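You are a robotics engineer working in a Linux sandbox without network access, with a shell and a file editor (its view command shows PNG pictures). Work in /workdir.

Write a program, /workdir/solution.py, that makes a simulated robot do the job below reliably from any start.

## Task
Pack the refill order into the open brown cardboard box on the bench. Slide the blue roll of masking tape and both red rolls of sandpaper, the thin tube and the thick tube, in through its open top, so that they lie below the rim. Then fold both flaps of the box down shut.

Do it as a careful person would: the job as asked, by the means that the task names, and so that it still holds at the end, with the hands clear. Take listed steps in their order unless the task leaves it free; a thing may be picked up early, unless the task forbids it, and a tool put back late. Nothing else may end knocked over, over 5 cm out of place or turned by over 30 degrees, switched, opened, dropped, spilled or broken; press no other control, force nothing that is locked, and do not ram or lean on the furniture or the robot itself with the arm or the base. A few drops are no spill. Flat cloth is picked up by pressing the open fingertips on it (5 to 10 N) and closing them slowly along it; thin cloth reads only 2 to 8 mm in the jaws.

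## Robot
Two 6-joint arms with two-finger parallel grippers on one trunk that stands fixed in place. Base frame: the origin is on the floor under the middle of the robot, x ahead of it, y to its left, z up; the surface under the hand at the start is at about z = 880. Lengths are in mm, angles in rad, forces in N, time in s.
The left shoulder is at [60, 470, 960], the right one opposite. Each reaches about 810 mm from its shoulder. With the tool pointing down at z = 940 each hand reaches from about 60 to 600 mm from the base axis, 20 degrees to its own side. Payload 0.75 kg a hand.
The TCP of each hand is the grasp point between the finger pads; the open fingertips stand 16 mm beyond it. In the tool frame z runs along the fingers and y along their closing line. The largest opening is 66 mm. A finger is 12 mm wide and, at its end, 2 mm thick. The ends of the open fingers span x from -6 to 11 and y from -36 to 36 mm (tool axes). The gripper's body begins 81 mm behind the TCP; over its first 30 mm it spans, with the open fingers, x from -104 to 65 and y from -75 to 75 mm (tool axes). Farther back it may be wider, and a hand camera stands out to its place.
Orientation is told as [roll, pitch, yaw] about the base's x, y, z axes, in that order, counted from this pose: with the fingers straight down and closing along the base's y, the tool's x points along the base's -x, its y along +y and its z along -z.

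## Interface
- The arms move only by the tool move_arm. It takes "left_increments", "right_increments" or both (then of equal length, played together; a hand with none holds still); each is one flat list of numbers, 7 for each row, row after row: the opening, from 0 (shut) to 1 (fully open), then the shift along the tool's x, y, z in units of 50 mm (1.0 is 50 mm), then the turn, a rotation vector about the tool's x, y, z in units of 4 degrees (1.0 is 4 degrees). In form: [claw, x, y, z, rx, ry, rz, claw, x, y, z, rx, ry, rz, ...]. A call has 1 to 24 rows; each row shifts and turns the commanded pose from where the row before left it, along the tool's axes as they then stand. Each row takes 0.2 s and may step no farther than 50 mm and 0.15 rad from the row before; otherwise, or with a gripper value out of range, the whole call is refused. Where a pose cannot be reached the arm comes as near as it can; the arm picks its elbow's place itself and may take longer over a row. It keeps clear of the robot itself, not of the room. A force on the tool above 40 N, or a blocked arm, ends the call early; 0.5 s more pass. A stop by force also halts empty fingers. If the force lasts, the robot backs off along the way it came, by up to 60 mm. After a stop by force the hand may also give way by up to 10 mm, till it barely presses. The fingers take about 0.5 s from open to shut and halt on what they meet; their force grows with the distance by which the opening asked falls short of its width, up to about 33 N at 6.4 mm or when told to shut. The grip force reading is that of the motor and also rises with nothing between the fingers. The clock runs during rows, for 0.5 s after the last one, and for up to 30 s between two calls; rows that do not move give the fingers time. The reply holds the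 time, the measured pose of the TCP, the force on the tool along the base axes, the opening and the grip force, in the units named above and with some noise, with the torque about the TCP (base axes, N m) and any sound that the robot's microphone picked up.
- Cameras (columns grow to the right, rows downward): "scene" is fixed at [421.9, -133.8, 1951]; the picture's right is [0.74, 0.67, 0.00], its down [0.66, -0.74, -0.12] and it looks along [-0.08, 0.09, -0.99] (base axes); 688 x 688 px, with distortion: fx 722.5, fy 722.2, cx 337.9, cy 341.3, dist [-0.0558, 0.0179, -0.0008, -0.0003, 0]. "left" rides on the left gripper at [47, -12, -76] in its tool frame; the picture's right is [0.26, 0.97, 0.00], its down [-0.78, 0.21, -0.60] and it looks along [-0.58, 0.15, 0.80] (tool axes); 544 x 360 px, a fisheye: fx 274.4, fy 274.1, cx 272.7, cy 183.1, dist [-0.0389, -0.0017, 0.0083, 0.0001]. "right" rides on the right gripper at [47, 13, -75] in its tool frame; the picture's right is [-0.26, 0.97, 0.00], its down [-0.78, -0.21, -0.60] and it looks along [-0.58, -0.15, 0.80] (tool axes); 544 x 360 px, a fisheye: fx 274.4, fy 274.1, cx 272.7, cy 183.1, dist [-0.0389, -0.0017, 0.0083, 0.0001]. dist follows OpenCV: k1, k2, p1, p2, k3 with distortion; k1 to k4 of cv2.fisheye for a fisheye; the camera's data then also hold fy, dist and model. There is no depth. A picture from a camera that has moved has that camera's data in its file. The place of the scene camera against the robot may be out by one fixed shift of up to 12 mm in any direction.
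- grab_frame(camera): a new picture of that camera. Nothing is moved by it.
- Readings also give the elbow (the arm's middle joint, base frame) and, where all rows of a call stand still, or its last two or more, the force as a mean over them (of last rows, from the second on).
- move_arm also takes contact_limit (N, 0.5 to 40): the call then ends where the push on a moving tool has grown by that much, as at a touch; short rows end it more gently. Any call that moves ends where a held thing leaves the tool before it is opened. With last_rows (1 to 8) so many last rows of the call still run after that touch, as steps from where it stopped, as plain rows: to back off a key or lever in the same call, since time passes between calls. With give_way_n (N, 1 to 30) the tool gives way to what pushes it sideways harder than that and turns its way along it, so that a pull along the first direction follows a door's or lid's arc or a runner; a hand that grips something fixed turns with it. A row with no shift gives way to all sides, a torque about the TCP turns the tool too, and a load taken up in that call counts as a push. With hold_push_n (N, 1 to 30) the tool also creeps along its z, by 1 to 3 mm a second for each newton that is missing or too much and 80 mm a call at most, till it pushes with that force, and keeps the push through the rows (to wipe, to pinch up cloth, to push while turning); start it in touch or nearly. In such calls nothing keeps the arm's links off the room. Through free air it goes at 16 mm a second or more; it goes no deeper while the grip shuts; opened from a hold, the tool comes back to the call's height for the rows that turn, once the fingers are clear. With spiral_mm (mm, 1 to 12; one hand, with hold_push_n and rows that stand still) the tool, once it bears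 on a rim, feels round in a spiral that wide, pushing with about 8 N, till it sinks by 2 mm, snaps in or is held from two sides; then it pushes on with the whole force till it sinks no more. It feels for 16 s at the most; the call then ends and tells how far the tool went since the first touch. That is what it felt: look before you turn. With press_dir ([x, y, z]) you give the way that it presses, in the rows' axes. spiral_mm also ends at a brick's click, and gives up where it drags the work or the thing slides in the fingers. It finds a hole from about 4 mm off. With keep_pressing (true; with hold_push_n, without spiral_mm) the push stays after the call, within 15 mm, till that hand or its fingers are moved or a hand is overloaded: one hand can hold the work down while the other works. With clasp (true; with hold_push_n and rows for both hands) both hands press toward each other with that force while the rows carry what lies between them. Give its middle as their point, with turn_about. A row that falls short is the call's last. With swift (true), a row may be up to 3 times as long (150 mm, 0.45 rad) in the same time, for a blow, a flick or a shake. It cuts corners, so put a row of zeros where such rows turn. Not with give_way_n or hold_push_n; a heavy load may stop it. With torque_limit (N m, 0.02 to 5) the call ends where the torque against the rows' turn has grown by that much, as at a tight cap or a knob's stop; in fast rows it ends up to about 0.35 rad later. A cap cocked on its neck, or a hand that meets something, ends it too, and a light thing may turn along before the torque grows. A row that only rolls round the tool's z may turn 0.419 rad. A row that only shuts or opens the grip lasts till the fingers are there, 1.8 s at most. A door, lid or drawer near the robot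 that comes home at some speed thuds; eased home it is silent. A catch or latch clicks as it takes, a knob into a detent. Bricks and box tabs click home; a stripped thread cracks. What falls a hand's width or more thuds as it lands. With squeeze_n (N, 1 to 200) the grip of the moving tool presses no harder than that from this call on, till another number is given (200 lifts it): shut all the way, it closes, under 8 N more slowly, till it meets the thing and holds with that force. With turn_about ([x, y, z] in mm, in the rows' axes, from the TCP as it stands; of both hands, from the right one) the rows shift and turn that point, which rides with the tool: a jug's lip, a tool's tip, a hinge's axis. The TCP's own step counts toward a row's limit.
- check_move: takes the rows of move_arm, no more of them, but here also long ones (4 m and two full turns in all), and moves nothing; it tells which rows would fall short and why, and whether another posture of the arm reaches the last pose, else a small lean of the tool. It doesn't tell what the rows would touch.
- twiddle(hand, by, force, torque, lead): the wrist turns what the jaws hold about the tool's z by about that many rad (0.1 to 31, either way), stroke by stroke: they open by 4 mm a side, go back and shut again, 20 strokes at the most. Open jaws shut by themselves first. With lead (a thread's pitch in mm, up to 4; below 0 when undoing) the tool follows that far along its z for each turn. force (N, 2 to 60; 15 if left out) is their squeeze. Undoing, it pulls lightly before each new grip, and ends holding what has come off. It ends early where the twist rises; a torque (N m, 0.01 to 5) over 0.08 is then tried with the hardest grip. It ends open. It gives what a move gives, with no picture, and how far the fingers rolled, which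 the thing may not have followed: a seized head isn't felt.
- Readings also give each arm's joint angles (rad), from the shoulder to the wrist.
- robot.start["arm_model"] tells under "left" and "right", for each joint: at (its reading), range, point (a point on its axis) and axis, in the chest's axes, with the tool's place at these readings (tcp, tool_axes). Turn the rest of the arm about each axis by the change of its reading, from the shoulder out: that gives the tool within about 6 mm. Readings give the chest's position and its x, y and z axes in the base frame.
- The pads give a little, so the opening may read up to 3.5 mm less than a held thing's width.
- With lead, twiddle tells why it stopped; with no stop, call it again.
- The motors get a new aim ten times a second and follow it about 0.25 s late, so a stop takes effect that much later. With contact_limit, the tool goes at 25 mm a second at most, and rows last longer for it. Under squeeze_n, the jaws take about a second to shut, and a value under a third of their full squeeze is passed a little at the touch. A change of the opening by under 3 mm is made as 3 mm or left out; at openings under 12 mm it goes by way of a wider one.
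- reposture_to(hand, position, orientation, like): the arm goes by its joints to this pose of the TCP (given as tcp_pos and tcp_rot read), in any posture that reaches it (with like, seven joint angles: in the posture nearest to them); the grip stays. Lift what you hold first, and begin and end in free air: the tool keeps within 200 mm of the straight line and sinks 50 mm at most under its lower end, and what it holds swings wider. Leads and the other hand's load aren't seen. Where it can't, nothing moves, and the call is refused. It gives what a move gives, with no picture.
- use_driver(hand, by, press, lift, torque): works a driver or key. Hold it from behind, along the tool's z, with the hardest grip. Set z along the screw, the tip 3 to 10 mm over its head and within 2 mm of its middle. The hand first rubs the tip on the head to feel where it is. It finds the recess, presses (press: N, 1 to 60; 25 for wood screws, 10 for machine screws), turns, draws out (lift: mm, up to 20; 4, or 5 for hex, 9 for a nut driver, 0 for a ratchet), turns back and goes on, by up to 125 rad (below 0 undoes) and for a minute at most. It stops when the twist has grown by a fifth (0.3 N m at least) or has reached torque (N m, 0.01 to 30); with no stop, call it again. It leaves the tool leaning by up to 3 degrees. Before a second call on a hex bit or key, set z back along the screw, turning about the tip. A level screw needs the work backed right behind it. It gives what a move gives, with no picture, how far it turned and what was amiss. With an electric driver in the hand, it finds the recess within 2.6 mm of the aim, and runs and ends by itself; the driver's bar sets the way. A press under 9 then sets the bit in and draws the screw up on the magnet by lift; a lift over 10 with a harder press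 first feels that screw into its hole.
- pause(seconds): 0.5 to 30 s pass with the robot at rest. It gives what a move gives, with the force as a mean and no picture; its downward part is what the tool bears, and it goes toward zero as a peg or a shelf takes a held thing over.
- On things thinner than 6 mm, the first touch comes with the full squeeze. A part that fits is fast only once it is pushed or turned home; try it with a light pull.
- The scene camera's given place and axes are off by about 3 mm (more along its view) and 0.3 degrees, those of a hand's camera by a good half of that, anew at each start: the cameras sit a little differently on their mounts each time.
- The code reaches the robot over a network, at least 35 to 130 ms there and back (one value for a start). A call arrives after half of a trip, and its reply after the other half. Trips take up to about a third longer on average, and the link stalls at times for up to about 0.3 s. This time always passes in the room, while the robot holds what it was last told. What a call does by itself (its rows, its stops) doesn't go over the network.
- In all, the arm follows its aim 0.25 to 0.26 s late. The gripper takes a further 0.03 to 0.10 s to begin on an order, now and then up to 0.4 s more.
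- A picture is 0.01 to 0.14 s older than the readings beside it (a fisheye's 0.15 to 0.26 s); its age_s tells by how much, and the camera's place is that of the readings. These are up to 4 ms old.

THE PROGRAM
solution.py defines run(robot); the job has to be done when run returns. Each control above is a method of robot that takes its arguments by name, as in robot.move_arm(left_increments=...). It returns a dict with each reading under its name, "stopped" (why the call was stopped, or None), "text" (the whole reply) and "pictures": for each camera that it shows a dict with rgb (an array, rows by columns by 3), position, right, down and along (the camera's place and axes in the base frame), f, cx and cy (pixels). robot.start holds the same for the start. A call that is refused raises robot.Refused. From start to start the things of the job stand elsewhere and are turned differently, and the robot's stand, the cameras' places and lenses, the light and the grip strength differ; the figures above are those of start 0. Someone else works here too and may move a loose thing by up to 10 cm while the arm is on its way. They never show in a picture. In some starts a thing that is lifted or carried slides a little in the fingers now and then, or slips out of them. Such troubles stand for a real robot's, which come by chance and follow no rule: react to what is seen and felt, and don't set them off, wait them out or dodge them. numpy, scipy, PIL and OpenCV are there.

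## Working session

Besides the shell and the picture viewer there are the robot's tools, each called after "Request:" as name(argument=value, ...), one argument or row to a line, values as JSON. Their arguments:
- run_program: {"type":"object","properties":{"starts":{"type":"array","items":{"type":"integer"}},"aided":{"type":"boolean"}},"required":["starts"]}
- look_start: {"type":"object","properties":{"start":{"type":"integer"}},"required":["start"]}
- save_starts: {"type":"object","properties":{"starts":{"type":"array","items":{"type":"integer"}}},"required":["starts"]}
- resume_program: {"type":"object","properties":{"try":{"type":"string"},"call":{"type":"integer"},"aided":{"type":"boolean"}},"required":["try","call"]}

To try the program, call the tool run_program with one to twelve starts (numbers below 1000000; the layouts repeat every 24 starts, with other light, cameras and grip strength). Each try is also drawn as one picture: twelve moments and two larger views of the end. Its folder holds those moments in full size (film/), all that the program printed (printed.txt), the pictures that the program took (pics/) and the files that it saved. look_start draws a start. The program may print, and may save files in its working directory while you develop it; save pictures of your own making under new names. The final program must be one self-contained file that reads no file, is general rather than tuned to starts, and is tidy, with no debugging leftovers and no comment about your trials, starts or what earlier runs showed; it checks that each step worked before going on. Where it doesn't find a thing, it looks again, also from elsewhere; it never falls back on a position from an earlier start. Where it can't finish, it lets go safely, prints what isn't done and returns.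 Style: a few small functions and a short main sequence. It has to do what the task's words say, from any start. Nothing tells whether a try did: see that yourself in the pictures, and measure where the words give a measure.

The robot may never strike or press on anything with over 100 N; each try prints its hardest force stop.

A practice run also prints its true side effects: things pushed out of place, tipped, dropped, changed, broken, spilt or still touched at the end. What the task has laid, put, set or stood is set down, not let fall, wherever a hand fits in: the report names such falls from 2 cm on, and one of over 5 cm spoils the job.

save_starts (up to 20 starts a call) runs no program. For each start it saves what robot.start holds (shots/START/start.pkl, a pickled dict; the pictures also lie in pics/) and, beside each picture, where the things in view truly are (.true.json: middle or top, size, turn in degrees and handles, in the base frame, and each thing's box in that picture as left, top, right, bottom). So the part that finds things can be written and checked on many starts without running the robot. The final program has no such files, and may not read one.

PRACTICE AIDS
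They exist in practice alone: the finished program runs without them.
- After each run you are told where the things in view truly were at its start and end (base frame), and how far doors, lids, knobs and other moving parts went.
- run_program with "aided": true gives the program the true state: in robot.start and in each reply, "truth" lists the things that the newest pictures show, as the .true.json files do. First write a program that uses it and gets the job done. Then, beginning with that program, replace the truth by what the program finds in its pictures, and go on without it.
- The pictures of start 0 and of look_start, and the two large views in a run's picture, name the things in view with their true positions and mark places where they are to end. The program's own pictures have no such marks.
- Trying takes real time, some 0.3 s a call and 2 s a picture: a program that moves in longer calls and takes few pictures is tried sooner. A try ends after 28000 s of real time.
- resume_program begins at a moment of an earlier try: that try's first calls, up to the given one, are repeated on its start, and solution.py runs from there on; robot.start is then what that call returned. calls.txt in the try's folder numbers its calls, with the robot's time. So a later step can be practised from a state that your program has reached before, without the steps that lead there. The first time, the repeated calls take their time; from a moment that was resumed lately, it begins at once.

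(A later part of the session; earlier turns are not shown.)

View /workdir/dev/m2.png

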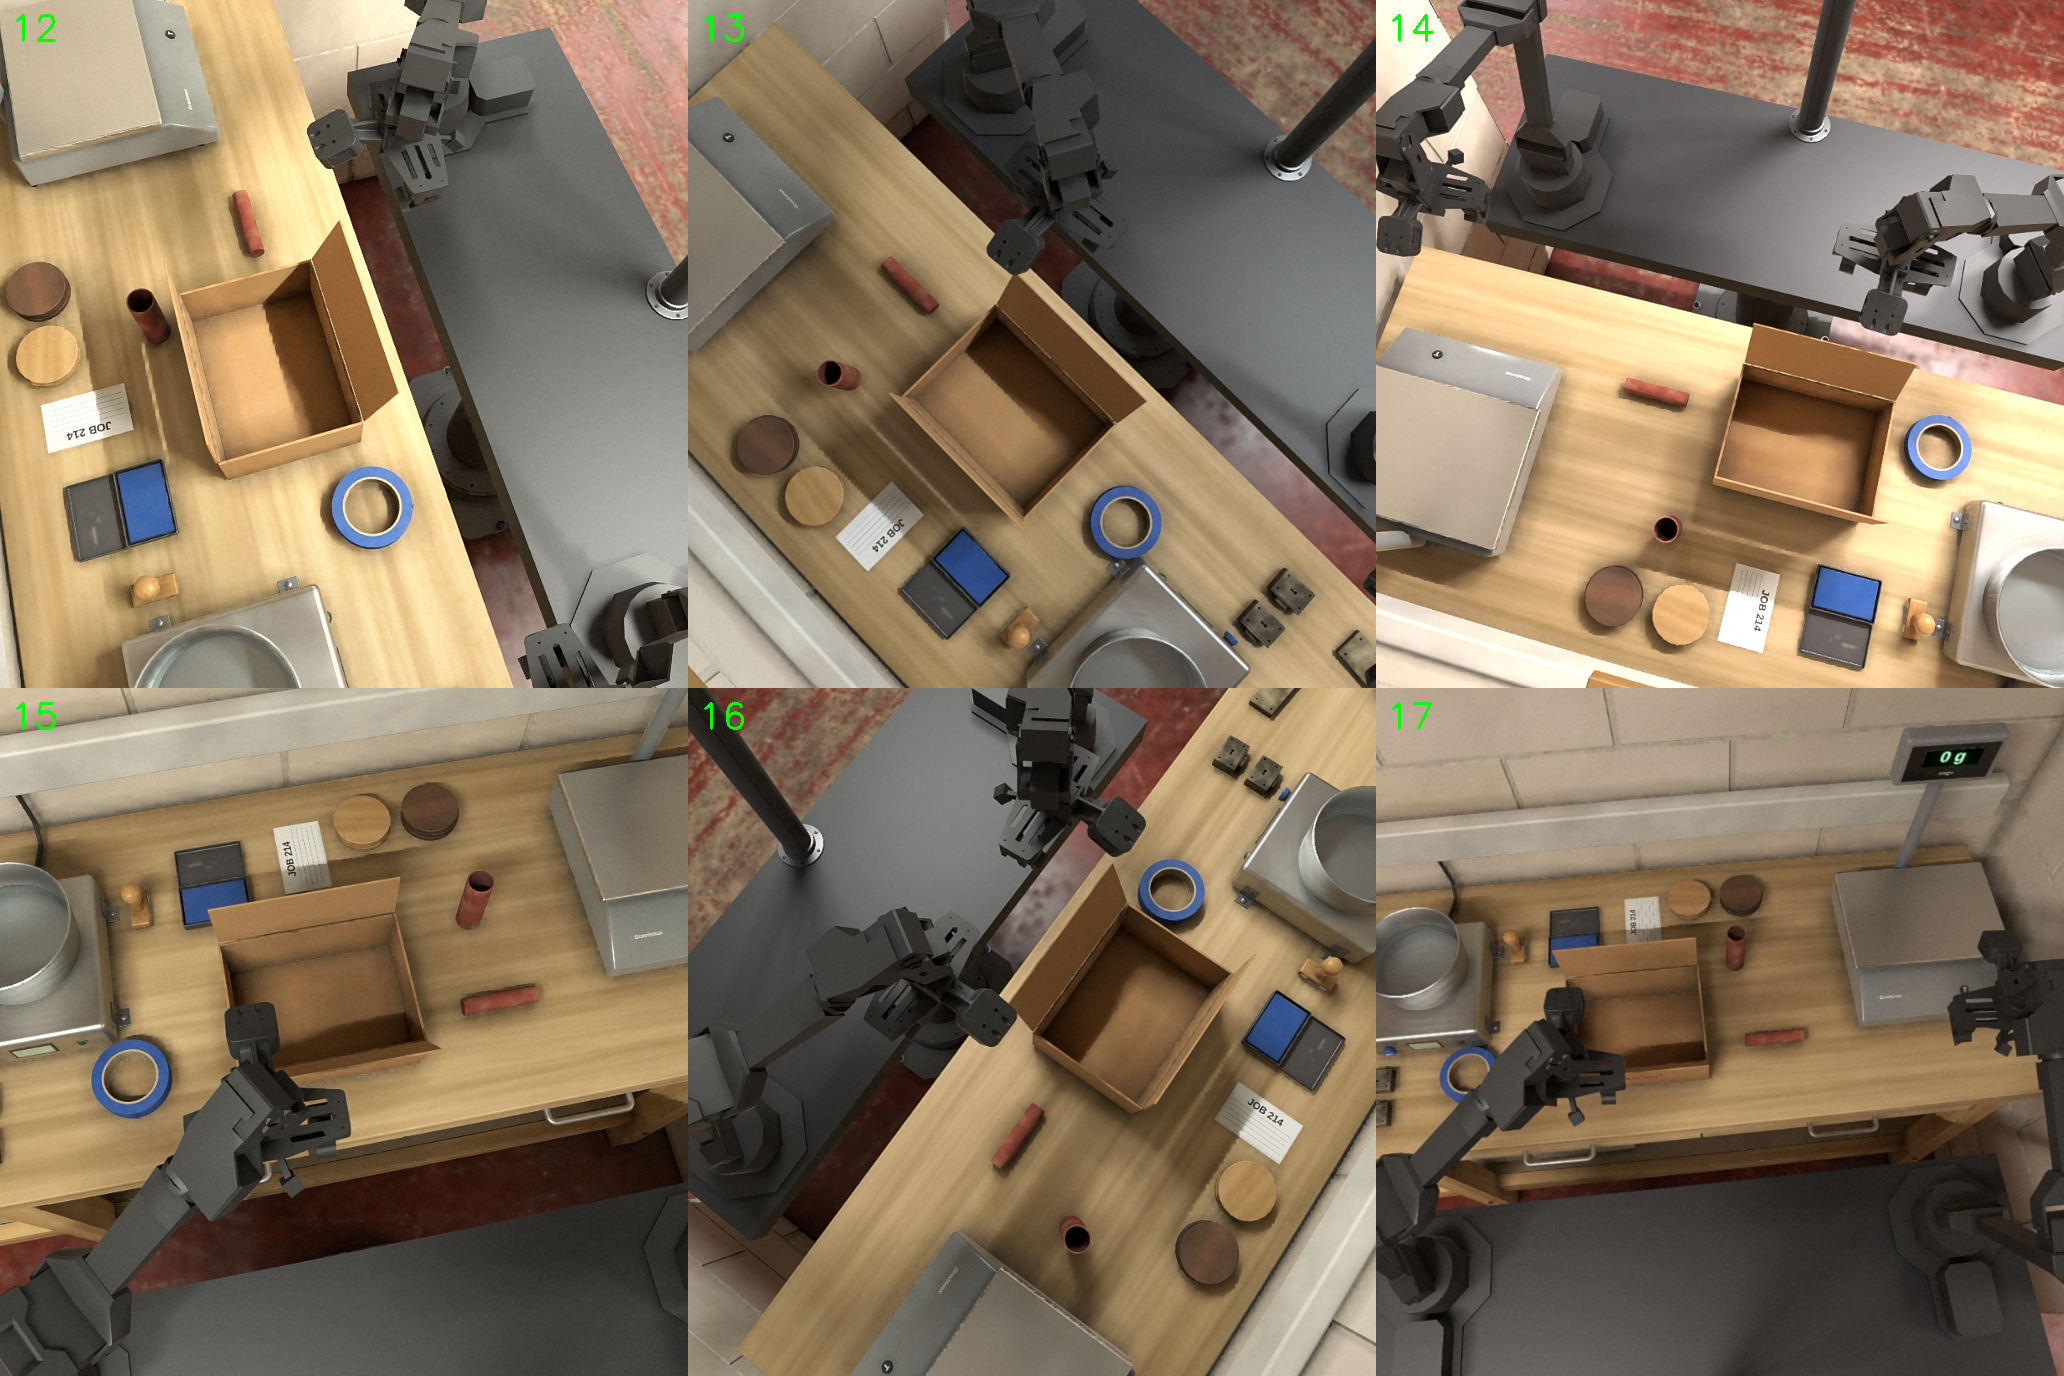

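View /workdir/dev/m3.png

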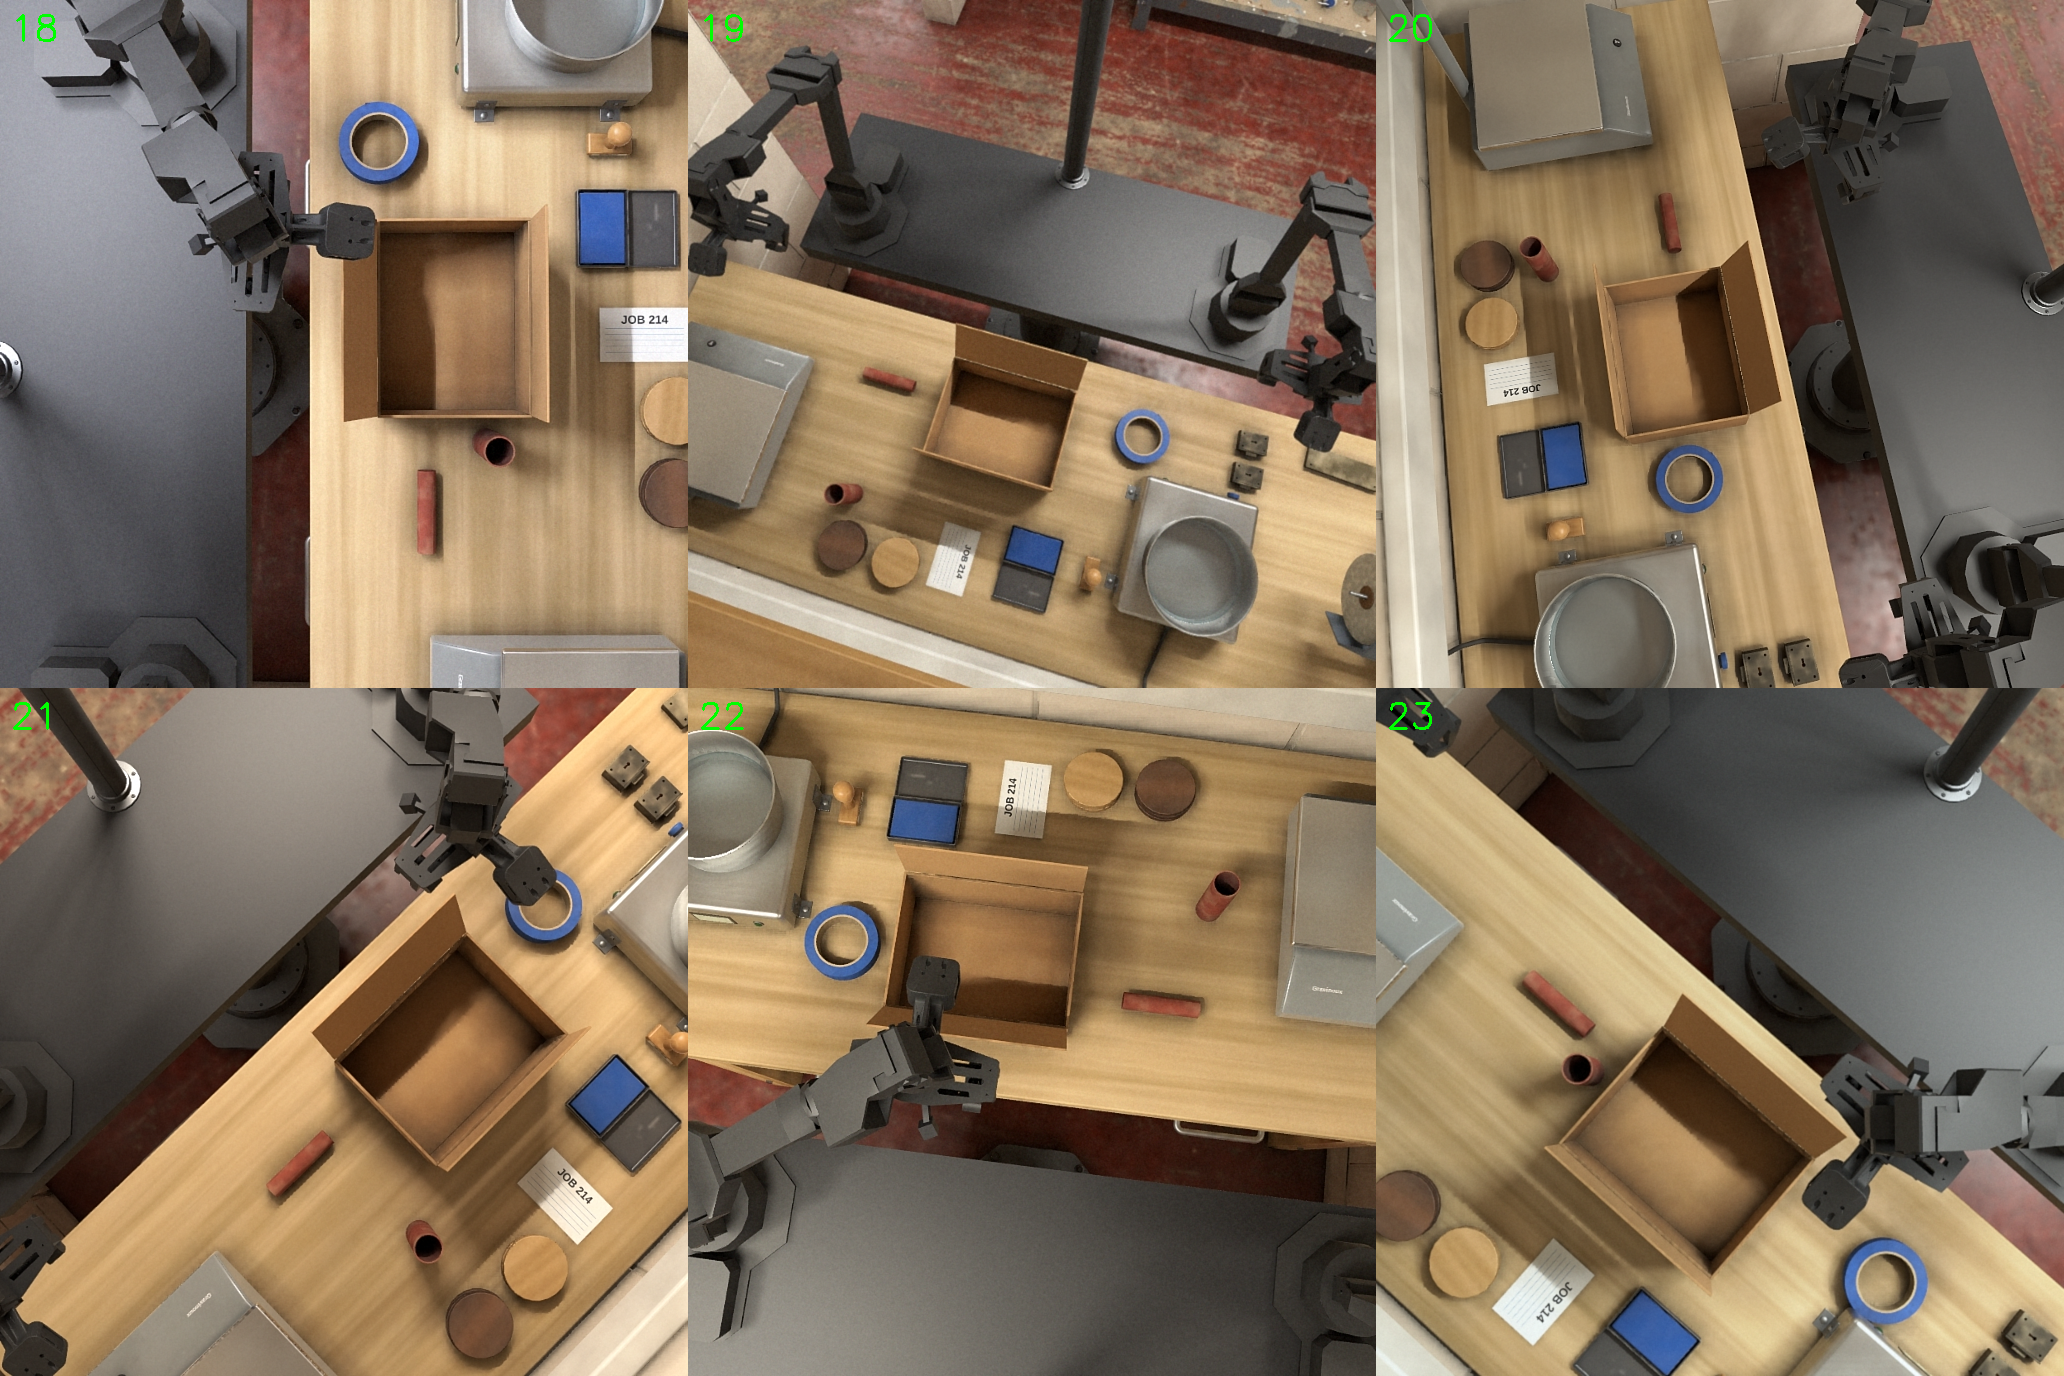

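```bash
cd /workdir; python3 -c "
import json,pickle,numpy as np
names={}
for i in range(26):
    s=pickle.load(open(f'shots/{i}/start.pkl','rb'))
    r=lambda v,n=0: str(np.round(v,n).tolist()).replace(' ','').replace('.0,',',').replace('.0]',']')
    c=s['scene'] if 'scene' in s else s['pictures']['scene']
    print(i,'R',r(s['right_tcp_pos']),r(s['right_tcp_rot'],1),'L',r(s['left_tcp_pos']),r(s['left_tcp_rot'],1),'cam',r(c['position']),r(c['along'],2),round(c['f']),c['rgb'].shape[0], s['chest position'][2])
    for c in ['scene','left','right']:
        for t in json.load(open(f'shots/{i}/pics/000_{c}.true.json'))['things']:
            names.setdefault(t['name'],(i,{k:v for k,v in t.items() if k in('centre','size','top')}))
for n,v in names.items(): print(n,v)
print(s.keys())
"
```

```text
0 R [264,-120,1180] [-0,0,0] L [300,470,1175] [0,0,0] cam [422,-134,1951] [-0.08,0.09,-0.99] 722 688 959.8
1 R [300,-470,1158] [0,0,-0] L [292,202,1181] [0,0,0] cam [268,68,2060] [0.07,-0.01,-1] 829 688 960.0
2 R [272,-102,1179] [-0,0,0] L [263,123,1180] [0,0,0] cam [597,159,2274] [-0.16,-0.14,-0.98] 872 688 960.0
3 R [300,-470,1158] [-0,0,0] L [268,110,1180] [0,0,-0] cam [422,38,2015] [-0.05,0,-1] 660 688 959.9
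4 R [300,-470,1159] [-0,0,-0] L [300,190,1180] [0,0,-0] cam [348,-420,2006] [0,0.37,-0.93] 832 688 959.9
5 R [252,-143,1180] [-0,0,0] L [300,470,1174] [0,0,-0] cam [755,96,2286] [-0.28,-0,-0.96] 807 688 960.1
6 R [265,-118,1180] [-0,0,0] L [300,470,1175] [-0,0,0] cam [689,44,1942] [-0.37,0.02,-0.93] 558 688 960.1
7 R [272,-102,1179] [-0,0,0] L [255,139,1180] [0,0,0] cam [634,-21,1917] [-0.38,0.08,-0.92] 752 688 960.1
8 R [301,-470,1158] [0,0,-0] L [302,186,1181] [0,0,-0] cam [666,120,1950] [-0.29,-0.18,-0.94] 775 688 960.0
9 R [300,-470,1158] [0,0,0] L [300,470,1158] [-0,0,0] cam [86,162,1956] [0.35,-0.08,-0.93] 604 688 960.0
10 R [292,-200,1181] [-0,0,0] L [301,470,1176] [0,0,0] cam [323,-68,1983] [0.12,0.04,-0.99] 622 688 959.8
11 R [300,-470,1158] [-0,0,-0] L [270,107,1180] [0,0,-0] cam [505,-26,2004] [-0.07,-0.07,-1] 628 688 959.9
12 R [260,-128,1180] [-0,0,0] L [301,470,1177] [0,0,0] cam [476,344,1944] [-0.11,-0.36,-0.93] 742 688 959.9
13 R [256,-138,1181] [-0,0,0] L [300,470,1158] [0,0,0] cam [463,8,1992] [-0.09,-0.09,-0.99] 673 688 960.0
14 R [301,-470,1158] [-0,0,-0] L [253,142,1180] [0,0,-0] cam [611,4,2003] [-0.25,-0.07,-0.97] 633 688 960.0
15 R [301,-470,1158] [-0,0,-0] L [271,106,1180] [0,0,0] cam [113,66,1965] [0.33,-0.07,-0.94] 764 688 960.0
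16 R [264,-121,1180] [-0,0,0] L [261,127,1180] [0,0,0] cam [460,-193,1910] [-0.11,0.15,-0.98] 621 688 960.1
17 R [301,-470,1158] [0,0,0] L [258,133,1180] [0,0,-0] cam [-20,-38,1990] [0.4,-0.04,-0.91] 596 688 960.1
18 R [300,-470,1158] [-0,0,-0] L [254,142,1180] [0,0,0] cam [350,24,2023] [-0.03,0.02,-1] 803 688 960.0
19 R [301,-470,1158] [0,0,-0] L [300,471,1159] [0,0,0] cam [588,97,1993] [-0.27,-0.08,-0.96] 517 688 959.9
20 R [256,-136,1180] [-0,0,0] L [301,470,1179] [0,0,0] cam [500,271,1952] [-0.05,-0.26,-0.97] 610 688 960.0
21 R [300,-470,1158] [-0,0,0] L [298,192,1181] [0,0,0] cam [414,-101,2032] [-0.07,0.07,-1] 765 688 960.2
22 R [301,-470,1158] [-0,0,-0] L [256,138,1180] [0,0,0] cam [192,25,2047] [0.17,0.02,-0.99] 784 688 959.8
23 R [301,-470,1158] [-0,0,-0] L [299,191,1181] [0,0,0] cam [406,58,2057] [-0.06,-0.05,-1] 845 688 960.0
24 R [252,-143,1181] [-0,0,0] L [268,112,1180] [0,0,-0] cam [581,-133,1882] [-0.3,0.15,-0.94] 690 688 960.2
25 R [301,-470,1159] [0,0,-0] L [268,232,1182] [0,0,0] cam [350,225,2036] [-0.03,-0.15,-0.99] 786 688 960.1
sanding sleeve (0, {'centre': [440.0, -247.0, 893.0], 'size': [26.0, 26.0, 115.0]})
packing box inside (0, {'top': [470.0, 20.0, 884.0], 'size': [240.0, 180.0]})
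masking tape (0, {'centre': [424.0, 251.0, 892.0], 'size': [112.0, 112.0, 25.0]})
packing box front flap (0, {'centre': [348.0, 20.0, 1028.0]})
packing box back flap (0, {'centre': [569.0, 20.0, 1032.0]})
grimy cabinet lock (0, {'centre': [359.0, 540.0, 890.0], 'size': [60.0, 49.0, 20.0]})
ultrasonic bath start button (0, {'centre': [477.0, 510.0, 916.0]})
packing box (0, {'centre': [470.0, 20.0, 930.0], 'size': [260.0, 200.0, 100.0]})
tarnished brass finger plate (0, {'centre': [355.0, 740.0, 886.0], 'size': [160.0, 50.0, 12.0]})
polisher mop (0, {'centre': [595.0, 731.0, 1050.0]})
shop scale tare button (1, {'centre': [481.0, -530.0, 944.0]})
shop scale (1, {'centre': [625.0, -470.0, 1090.0], 'size': [320.0, 360.0, 420.0]})
dict_keys(['stopped', 'text', 'time', 'left_tcp_pos', 'left_tcp_rot', 'left_ft_force', 'left_ft_torque', 'left_finger_gap', 'left_grip_force', 'left_joint angles', 'left_elbow', 'right_tcp_pos', 'right_tcp_rot', 'right_ft_force', 'right_ft_torque', 'right_finger_gap', 'right_grip_force', 'right_joint angles', 'right_elbow', 'chest position', 'chest axes', 'pictures', 'arm_model'])
```

```bash
cd /workdir; python3 -c "
import pickle, numpy as np, cv2
def g(i,c='scene'):
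    return pickle.load(open(f'shots/{i}/start.pkl','rb'))['pictures'][c]['rgb'][:,:,::-1]
def br(im): return (255*(im/255.)**0.55).astype(np.uint8)
a=cv2.resize(br(g(7)[60:360,300:600]),None,fx=2.2,fy=2.2,interpolation=cv2.INTER_CUBIC)
b=cv2.resize(br(g(4)[0:200,220:420]),(660,660),interpolation=cv2.INTER_CUBIC)
c=np.hstack([g(1,'right'),g(1,'left')])
c=cv2.resize(c,(1320,437))
cv2.imwrite('dev/z.png',np.vstack([np.hstack([a,b]),c]))
"
```

```text
(no output)
```

View /workdir/dev/z.png

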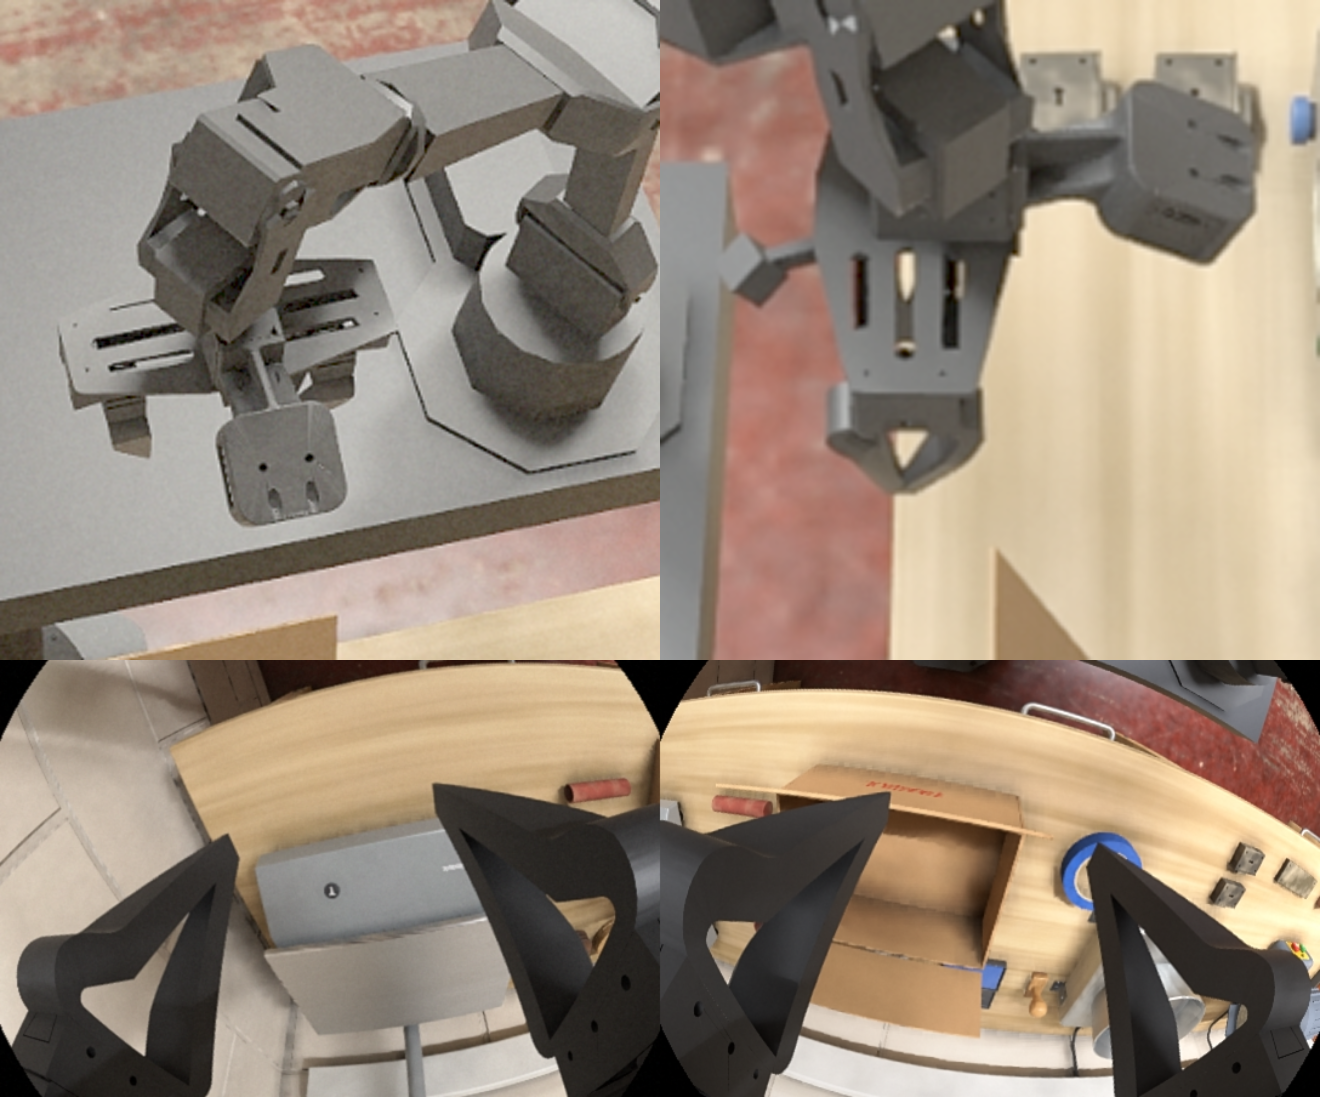

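```bash
cd /workdir; cat > dev/base.py <<'EOF'
import pickle
import numpy as np
import cv2
from scipy.spatial.transform import Rotation as Rot

DOWN = np.diag([-1.0, 1.0, -1.0])
def rotv(v): return Rot.from_rotvec(np.asarray(v, float)).as_matrix()
def rx(a): return rotv([a, 0, 0])
def ry(a): return rotv([0, a, 0])
def rz(a): return rotv([0, 0, a])
def rvec(R): return Rot.from_matrix(R).as_rotvec()
def tool(az, tilt, roll=0.0):
    return rz(np.radians(az)) @ ry(-np.radians(tilt)) @ DOWN @ rz(np.radians(roll))
def pose_of(r, h):
    return np.array(r[h + '_tcp_pos']), Rot.from_euler('xyz', r[h + '_tcp_rot']).as_matrix() @ DOWN

class Bot:
    def __init__(s, robot):
        s.robot = robot; s.r = robot.start; s.claw = {'left': 1.0, 'right': 1.0}; s.log = []
    def note(s, r, tag=''):
        s.r = r
        s.log.append((tag, r))
        return r
    def rows(s, h, p0, R0, p1, R1, step=30, turn=0.1):
        w = rvec(R0.T @ R1)
        n = int(max(1, np.ceil(np.linalg.norm(p1 - p0) / step), np.ceil(np.linalg.norm(w) / turn)))
        out = []
        for i in range(n):
            R = R0 @ rotv(w * i / n)
            out.append([s.claw[h], *(R.T @ (p1 - p0) / n / 50), *(w / n / np.radians(4))])
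        return out
    def send(s, h, rows, **kw):
        for i in range(0, len(rows), 24):
            r = s.note(s.robot.move_arm(**{h + '_increments': [float(x) for row in rows[i:i + 24] for x in row]}, **kw), h)
            if r['stopped']: break
        return r
    def go(s, h, p, R=None, n=1, step=30, turn=0.1, **kw):
        p = np.array(p, float)
        for k in range(n):
            p0, R0 = pose_of(s.r, h)
            R = R0 if R is None else R
            r = s.send(h, s.rows(h, p0, R0, p, R, step, turn), **kw)
            p1, R1 = pose_of(r, h)
            print(h, 'to', p.round(), 'err', (p1 - p).round(1), np.degrees(rvec(R1 @ R.T)).round(1), 'F', r[h + '_ft_force'], 'gap', r[h + '_finger_gap'], r['stopped'] or '', 't', r['time'])
            if r['stopped']: break
        return r
    def grip(s, h, c, **kw):
        s.claw[h] = c
        r = s.send(h, [[c, 0, 0, 0, 0, 0, 0]], **kw)
        print(h, 'grip', c, r[h + '_finger_gap'], r[h + '_grip_force'], r['stopped'] or '')
        return r
    def look(s, cam, tag=''):
        r = s.robot.grab_frame(camera=cam)
        s.log.append(('look ' + tag, r))
        return r
    def save(s):
        pickle.dump([('start', s.robot.start)] + s.log, open('log.pkl', 'wb'))
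EOF
cat > dev/e1.py <<'EOF'
def run(robot):
    b = Bot(robot)
    print([a for a in dir(robot) if not a.startswith('_')])
    r = b.go('right', [330, -250, 1180], tool(0, 0), n=3)
    print(r['text']); print(r.keys(), r['pictures'].keys())
    r = b.look('scene'); print(r['text']); print(r.keys(), r['pictures'].keys())
    b.go('right', [560, -200, 1250], tool(30, 90), n=2)
    b.look('scene', 'top open')
    b.go('right', [560, -200, 1250], tool(30, 90, 90), n=2)
    b.look('scene', 'side open')
    b.grip('right', 0.0)
    b.go('right', [560, -200, 1250], tool(30, 90, 0), n=2)
    b.look('scene', 'top shut')
    b.look('right', 'shut')
    b.grip('right', 1.0)
    b.go('right', [440, -247, 1050], tool(30, 0, 0), n=2)
    b.look('right', 'thin')
    b.go('right', [440, -247, 950], tool(30, 0, 0), n=2)
    b.look('right', 'thin')
    b.look('scene', 'thin')
    b.save()
EOF
cat dev/base.py dev/e1.py > solution.py
```

```text
(no output)
```

Request:
run_program(
  starts=[0],
  aided=true,
)

```text
start 0: the program ran to its end; ended at 25 s after 23 calls; force stops 0; side effects: none; picture: runs/003_start0/film.png
truly, at the start (base frame, mm): sanding sleeve middle [440.0, -247.0, 893.0], turned 0.0 degrees; packing box inside top [470.0, 20.0, 884.0], turned -90.0 degrees; sanding sleeve middle [546.0, -224.0, 937.0], turned -3.0 degrees; masking tape middle [424.0, 251.0, 892.0], turned -93.0 degrees; packing box front flap middle [348.0, 20.0, 1028.0], turned to 115.0 degrees (shut 0.0, open 200.0); packing box back flap middle [569.0, 20.0, 1032.0], turned to 88.0 degrees (shut 0.0, open 200.0); grimy cabinet lock middle [359.0, 540.0, 890.0], turned -88.0 degrees; ultrasonic bath start button middle [477.0, 510.0, 916.0], slid to -0.0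 (shut 0.0, open 4.0); grimy cabinet lock middle [429.0, 540.0, 890.0], turned -90.0 degrees; packing box middle [470.0, 20.0, 930.0], turned -90.0 degrees; tarnished brass finger plate middle [355.0, 740.0, 886.0], turned -94.0 degrees; polisher mop middle [595.0, 731.0, 1050.0], turned to -0.0 degrees (shut 0.0, open 360.0)
truly, at the end (base frame, mm): sanding sleeve middle [440.0, -247.0, 893.0], turned 0.0 degrees; packing box inside top [470.0, 20.0, 884.0], turned -90.0 degrees; sanding sleeve middle [546.0, -224.0, 937.0], turned -3.0 degrees; masking tape middle [424.0, 251.0, 892.0], turned -93.0 degrees; packing box front flap middle [348.0, 20.0, 1028.0], turned to 115.0 degrees (shut 0.0, open 200.0); packing box back flap middle [569.0, 20.0, 1032.0], turned to 88.0 degrees (shut 0.0, open 200.0); grimy cabinet lock middle [359.0, 540.0, 890.0], turned -88.0 degrees; ultrasonic bath start button middle [477.0, 510.0, 916.0], slid to -0.0 (shut 0.0, open 4.0); grimy cabinet lock middle [429.0, 540.0, 890.0], turned -90.0 degrees; packing box middle [470.0, 20.0, 930.0], turned -90.0 degrees; tarnished brass finger plate middle [355.0, 740.0, 886.0], turned -94.0 degrees; polisher mop middle [595.0, 731.0, 1050.0], turned to -0.0 degrees (shut 0.0, open 360.0); walnut coaster middle [788.0, -221.0, 902.0], turned -82.0 degrees; oak coaster middle [786.0, -107.0, 902.0], turned -98.0 degrees; walnut coaster middle [787.0, -224.0, 893.0], turned -82.0 degrees; oak coaster middle [789.0, -107.0, 893.0], turned -94.0 degrees
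truly, parts that move: packing box front flap turns from 0 (shut) to 200 (open) degrees: 115 at the start, 115 to 115 on the way, 115 at the end; packing box back flap turns from 0 (shut) to 200 (open) degrees: 88 at the start, 88 to 88 on the way, 88 at the end; ultrasonic bath start button slides from 0 (shut) to 4 (open) mm: -0 at the start, -0 to -0 on the way, -0 at the end; polisher mop turns from 0 (shut) to 360 (open) degrees: -0 at the start, -0 to -0 on the way, -0 at the end
.9  t 2.4
right to [ 330. -250. 1180.] err [ 0.3 -1.9  0.8] [ 0.1 -0.3  0.3] F [9.3, 8.1, 8.1] gap 65.9  t 3.4
time: 3.4
left_tcp_pos: [300.1, 470.1, 1174.9]
left_tcp_rot: [0.0, 0.007, 0.005]
left_ft_force: [1.6, -0.4, 1.9]
left_ft_torque: [0.0, 0.0, -0.01]
left_finger_gap: 65.9
left_grip_force: 0.1
left_joint angles: [-0.002, -0.318, 0.0, 1.51, 0.0, 1.958, 0.003]
left_elbow: [23.0, 470.1, 1264.0]
right_tcp_pos: [330.3, -251.9, 1180.8]
right_tcp_rot: [0.002, -0.005, 0.005]
right_ft_force: [9.3, 8.1, 8.1]
right_ft_torque: [-0.1, 0.21, -0.02]
right_finger_gap: 65.9
right_grip_force: 0.0
right_joint angles: [0.681, 0.045, 0.0, 1.101, -0.002, 1.991, 0.674]
right_elbow: [117.2, -424.0, 1257.0]
right joints allow a turn about the tool's z of: [2.269, -3.665]
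chest position: [-0.1, -0.0, 959.8]
chest axes: [[1.0, 0.0, 0.0], [0.0, 1.0, 0.0], [0.0, 0.0, 1.0]]
dict_keys(['stopped', 'text', 'time', 'left_tcp_pos', 'left_tcp_rot', 'left_ft_force', 'left_ft_torque', 'left_finger_gap', 'left_grip_force', 'left_joint angles', 'left_elbow', 'right_tcp_pos', 'right_tcp_rot', 'right_ft_force', 'right_ft_torque', 'right_finger_gap', 'right_grip_force', 'right_joint angles', 'right_elbow', "right joints allow a turn about the tool's z of", 'chest position', 'chest axes', 'truth', 'pictures']) dict_keys([])
taken
dict_keys(['stopped', 'text', 'taken', 'truth', 'pictures']) dict_keys(['scene'])
right to [ 560. -200. 1250.] err [-16.2  -7.5  13.6] [-0.1  2.6 -0.9] F [0.5, -1.4, 5.4] gap 65.9  t 7.6
right to [ 560. -200. 1250.] err [-12.2  -5.2  11.2] [-0.2  1.7 -0.8] F [1.5, -1.1, 5.2] gap 65.9  t 8.8
right to [ 560. -200. 1250.] err [ 0.9 -2.8 -5.3] [-0.3  0.4 -0.1] F [-8.2, -5.3, 0.5] gap 65.9  t 12.8
right to [ 560. -200. 1250.] err [ 0.5 -1.4  0. ] [ 0.3  0.1 -0.1] F [-8.6, -10.3, -0.2] gap 65.9  t 13.6
right grip 0.0 0.0 22.3 
right to [ 560. -200. 1250.] err [0.5 0.5 0. ] [-0.3 -0.1  0.1] F [-5.2, -5.4, 1.1] gap 0.0  t 18.9
right to [ 560. -200. 1250.] err [0.6 0.4 0.2] [ 0.1 -0.  -0. ] F [-1.8, -2.4, 0.5] gap 0.0  t 19.7
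right grip 1.0 65.9 0.1 
right to [ 440. -247. 1050.] err [120.4  47.8 197.4] [ 44.8 -77.6  -0.5] F [0.3, -0.1, 0.2] gap 65.9  t 22.1
right to [ 440. -247. 1050.] err [120.5  47.9 197.2] [ 44.6 -77.6  -0.4] F [1.9, 1.7, 0.1] gap 65.9  t 22.9
right to [ 440. -247.  950.] err [120.1  48.  291.9] [ 44.1 -77.   -0.6] F [6.5, 4.2, -0.8] gap 65.9  t 23.9
right to [ 440. -247.  950.] err [119.8  48.4 289.3] [ 43.8 -76.7  -0.7] F [5.9, 4.5, 0.4] gap 65.9  t 24.7
```

```bash
cd /workdir; ls runs/003_start0 runs/003_start0/*/; head -c 600 runs/003_start0/calls.txt; python3 -c "
import pickle
L=pickle.load(open('runs/003_start0/log.pkl','rb'))
for t,r in L[3:]:
    print(t, r.get('right_joint angles'), [l for l in r['text'].split('\n') if not l.startswith(('left','right_','chest','time','right joints'))])
"
```

```text
runs/003_start0:
calls.txt
film
film.png
log.pkl
pics
printed.txt
solution.py

runs/003_start0/film/:
00_0s.png
01_4s.png
02_4s.png
03_9s.png
04_9s.png
05_14s.png
06_14s.png
07_19s.png
08_20s.png
09_25s.png
10_25s.png
11_25s.png

runs/003_start0/pics/:
000_left.json
000_left.png
000_right.json
000_right.png
000_scene.json
000_scene.png
004_scene.json
004_scene.png
008_scene.json
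008_scene.png
011_scene.json
011_scene.png
016_scene.json
016_scene.png
017_right.json
017_right.png
021_right.json
021_right.png
024_right.json
024_right.png
025_scene.json
025_scene.png
1 1.6 s move_arm
2 2.4 s move_arm
3 3.4 s move_arm
4 3.5 s grab_frame
5 7.6 s move_arm
6 8.8 s move_arm
7 8.9 s grab_frame
8 12.8 s move_arm
9 13.6 s move_arm
10 13.7 s grab_frame
11 14.9 s move_arm
12 18.9 s move_arm
13 19.7 s move_arm
14 19.8 s grab_frame
15 20.0 s grab_frame
16 21.2 s move_arm
17 22.1 s move_arm
18 22.9 s move_arm
19 23.0 s grab_frame
20 23.9 s move_arm
21 24.7 s move_arm
22 24.8 s grab_frame
23 24.9 s grab_frame
right [0.681, 0.045, 0.0, 1.101, -0.002, 1.991, 0.674] []
look  None ['taken']
right [0.49, -0.028, 0.0, 1.566, 0.243, 0.077, -0.222] ["right hand out of reach, approached as far as the arm can: row 17 (row 17: the arm can't take that pose from this posture; short by 10.0 mm and 0.07 rad)"]
right [0.49, -0.014, 0.0, 1.564, 0.396, 0.056, -0.386] ["right hand out of reach, approached as far as the arm can: row 1 (row 1: the arm can't take that pose from this posture; short by 17.0 mm and 0.035 rad)"]
look top open None ['taken']
right [0.473, 0.03, 0.0, 1.58, 2.103, 0.058, -0.536] []
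right [0.476, 0.03, 0.0, 1.569, 2.142, 0.052, -0.569] []
look side open None ['taken']
right [0.48, 0.031, 0.0, 1.566, 2.197, 0.051, -0.618] []
right [0.48, 0.033, 0.0, 1.562, 2.039, 0.052, -2.046] []
right [0.48, 0.033, 0.0, 1.564, 2.096, 0.051, -2.096] []
look top shut None ['taken']
look shut None ['taken']
right [0.48, 0.033, 0.0, 1.564, 2.196, 0.051, -2.194] []
right [0.485, 0.033, 0.0, 1.567, 2.187, 0.038, -2.183] ["right hand out of reach, approached as far as the arm can: row 1 (row 1: the arm can't take that pose from this posture; short by 14.0 mm and 0.087 rad)"]
right [0.485, 0.033, 0.0, 1.567, 2.159, 0.038, -2.157] ["right hand out of reach, approached as far as the arm can: row 1 (row 1: the arm can't take that pose from this posture; short by 13.0 mm and 0.087 rad)"]
look thin None ['taken']
right [0.487, 0.033, 0.0, 1.576, 2.108, 0.03, -2.107] ["right hand out of reach, approached as far as the arm can: row 1 (row 1: the arm can't take that pose from this posture; short by 18.0 mm and 0.087 rad)"]
right [0.49, 0.033, 0.0, 1.58, 2.082, 0.026, -2.082] ["right hand out of reach, approached as far as the arm can: row 1 (row 1: the arm can't take that pose from this posture; short by 17.0 mm and 0.087 rad)"]
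look thin None ['taken']
look thin None ['taken']
```

```bash
cd /workdir; cat > dev/cam.py <<'EOF'
def project(c, P):
    P = np.asarray(P, float)
    d = (P - c['position']) @ np.array([c['right'], c['down'], c['along']]).T
    k = c['dist']
    if c['model'] == 'fisheye':
        r = np.hypot(d[..., 0], d[..., 1]) + 1e-9
        t = np.arctan2(r, d[..., 2])
        s = t * (1 + k[0] * t**2 + k[1] * t**4 + k[2] * t**6 + k[3] * t**8) / r
        x, y = d[..., 0] * s, d[..., 1] * s
    else:
        u, v = d[..., 0] / d[..., 2], d[..., 1] / d[..., 2]
        q = u * u + v * v
        s = 1 + k[0] * q + k[1] * q**2 + k[4] * q**3
        x = u * s + 2 * k[2] * u * v + k[3] * (q + 2 * u * u)
        y = v * s + k[2] * (q + 2 * v * v) + 2 * k[3] * u * v
    return np.stack([c['f'] * x + c['cx'], c['fy'] * y + c['cy']], -1)
EOF
cat > dev/t1.py <<'EOF'
exec(open('dev/base.py').read()); exec(open('dev/cam.py').read())
L=pickle.load(open('runs/003_start0/log.pkl','rb'))
out=[]
for t,r in L:
    if 'right_tcp_pos' in r: last=r
    if t in('look top open','look side open','look top shut'):
        c=r['pictures']['scene']; p,R=pose_of(last,'right')
        zs=np.arange(-330,40,0.5); us=np.arange(-130,130,0.5)
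        Z,U=np.meshgrid(zs,us)
        ax=0 if 'side' in t else 1
        P=p+Z[...,None]*R[:,2]+U[...,None]*R[:,ax]
        uv=project(c,P).astype(np.float32)
        im=cv2.remap(c['rgb'][:,:,::-1],uv[...,0],uv[...,1],cv2.INTER_CUBIC)
        im=(255*(im/255.)**0.6).astype(np.uint8).copy()
        ov=im.copy()
        for z in range(-320,40,20):
            x=int((z+330)*2); cv2.line(ov,(x,0),(x,520),(0,255,0) if z else (0,0,255),1); cv2.putText(im,str(z),(x-12,12),0,0.35,(0,0,255),1)
        for u in range(-120,130,20):
            y=int((u+130)*2); cv2.line(ov,(0,y),(740,y),(0,255,0) if u else (0,0,255),1); cv2.putText(im,str(u),(2,y),0,0.35,(0,0,255),1)
        out.append(cv2.addWeighted(im,0.8,ov,0.2,0))
out.append(np.zeros_like(out[0]))
cv2.imwrite('dev/z.png',np.vstack([np.hstack(out[:2]),np.hstack(out[2:])]))
EOF
python3 dev/t1.py
```

```text
(no output)
```

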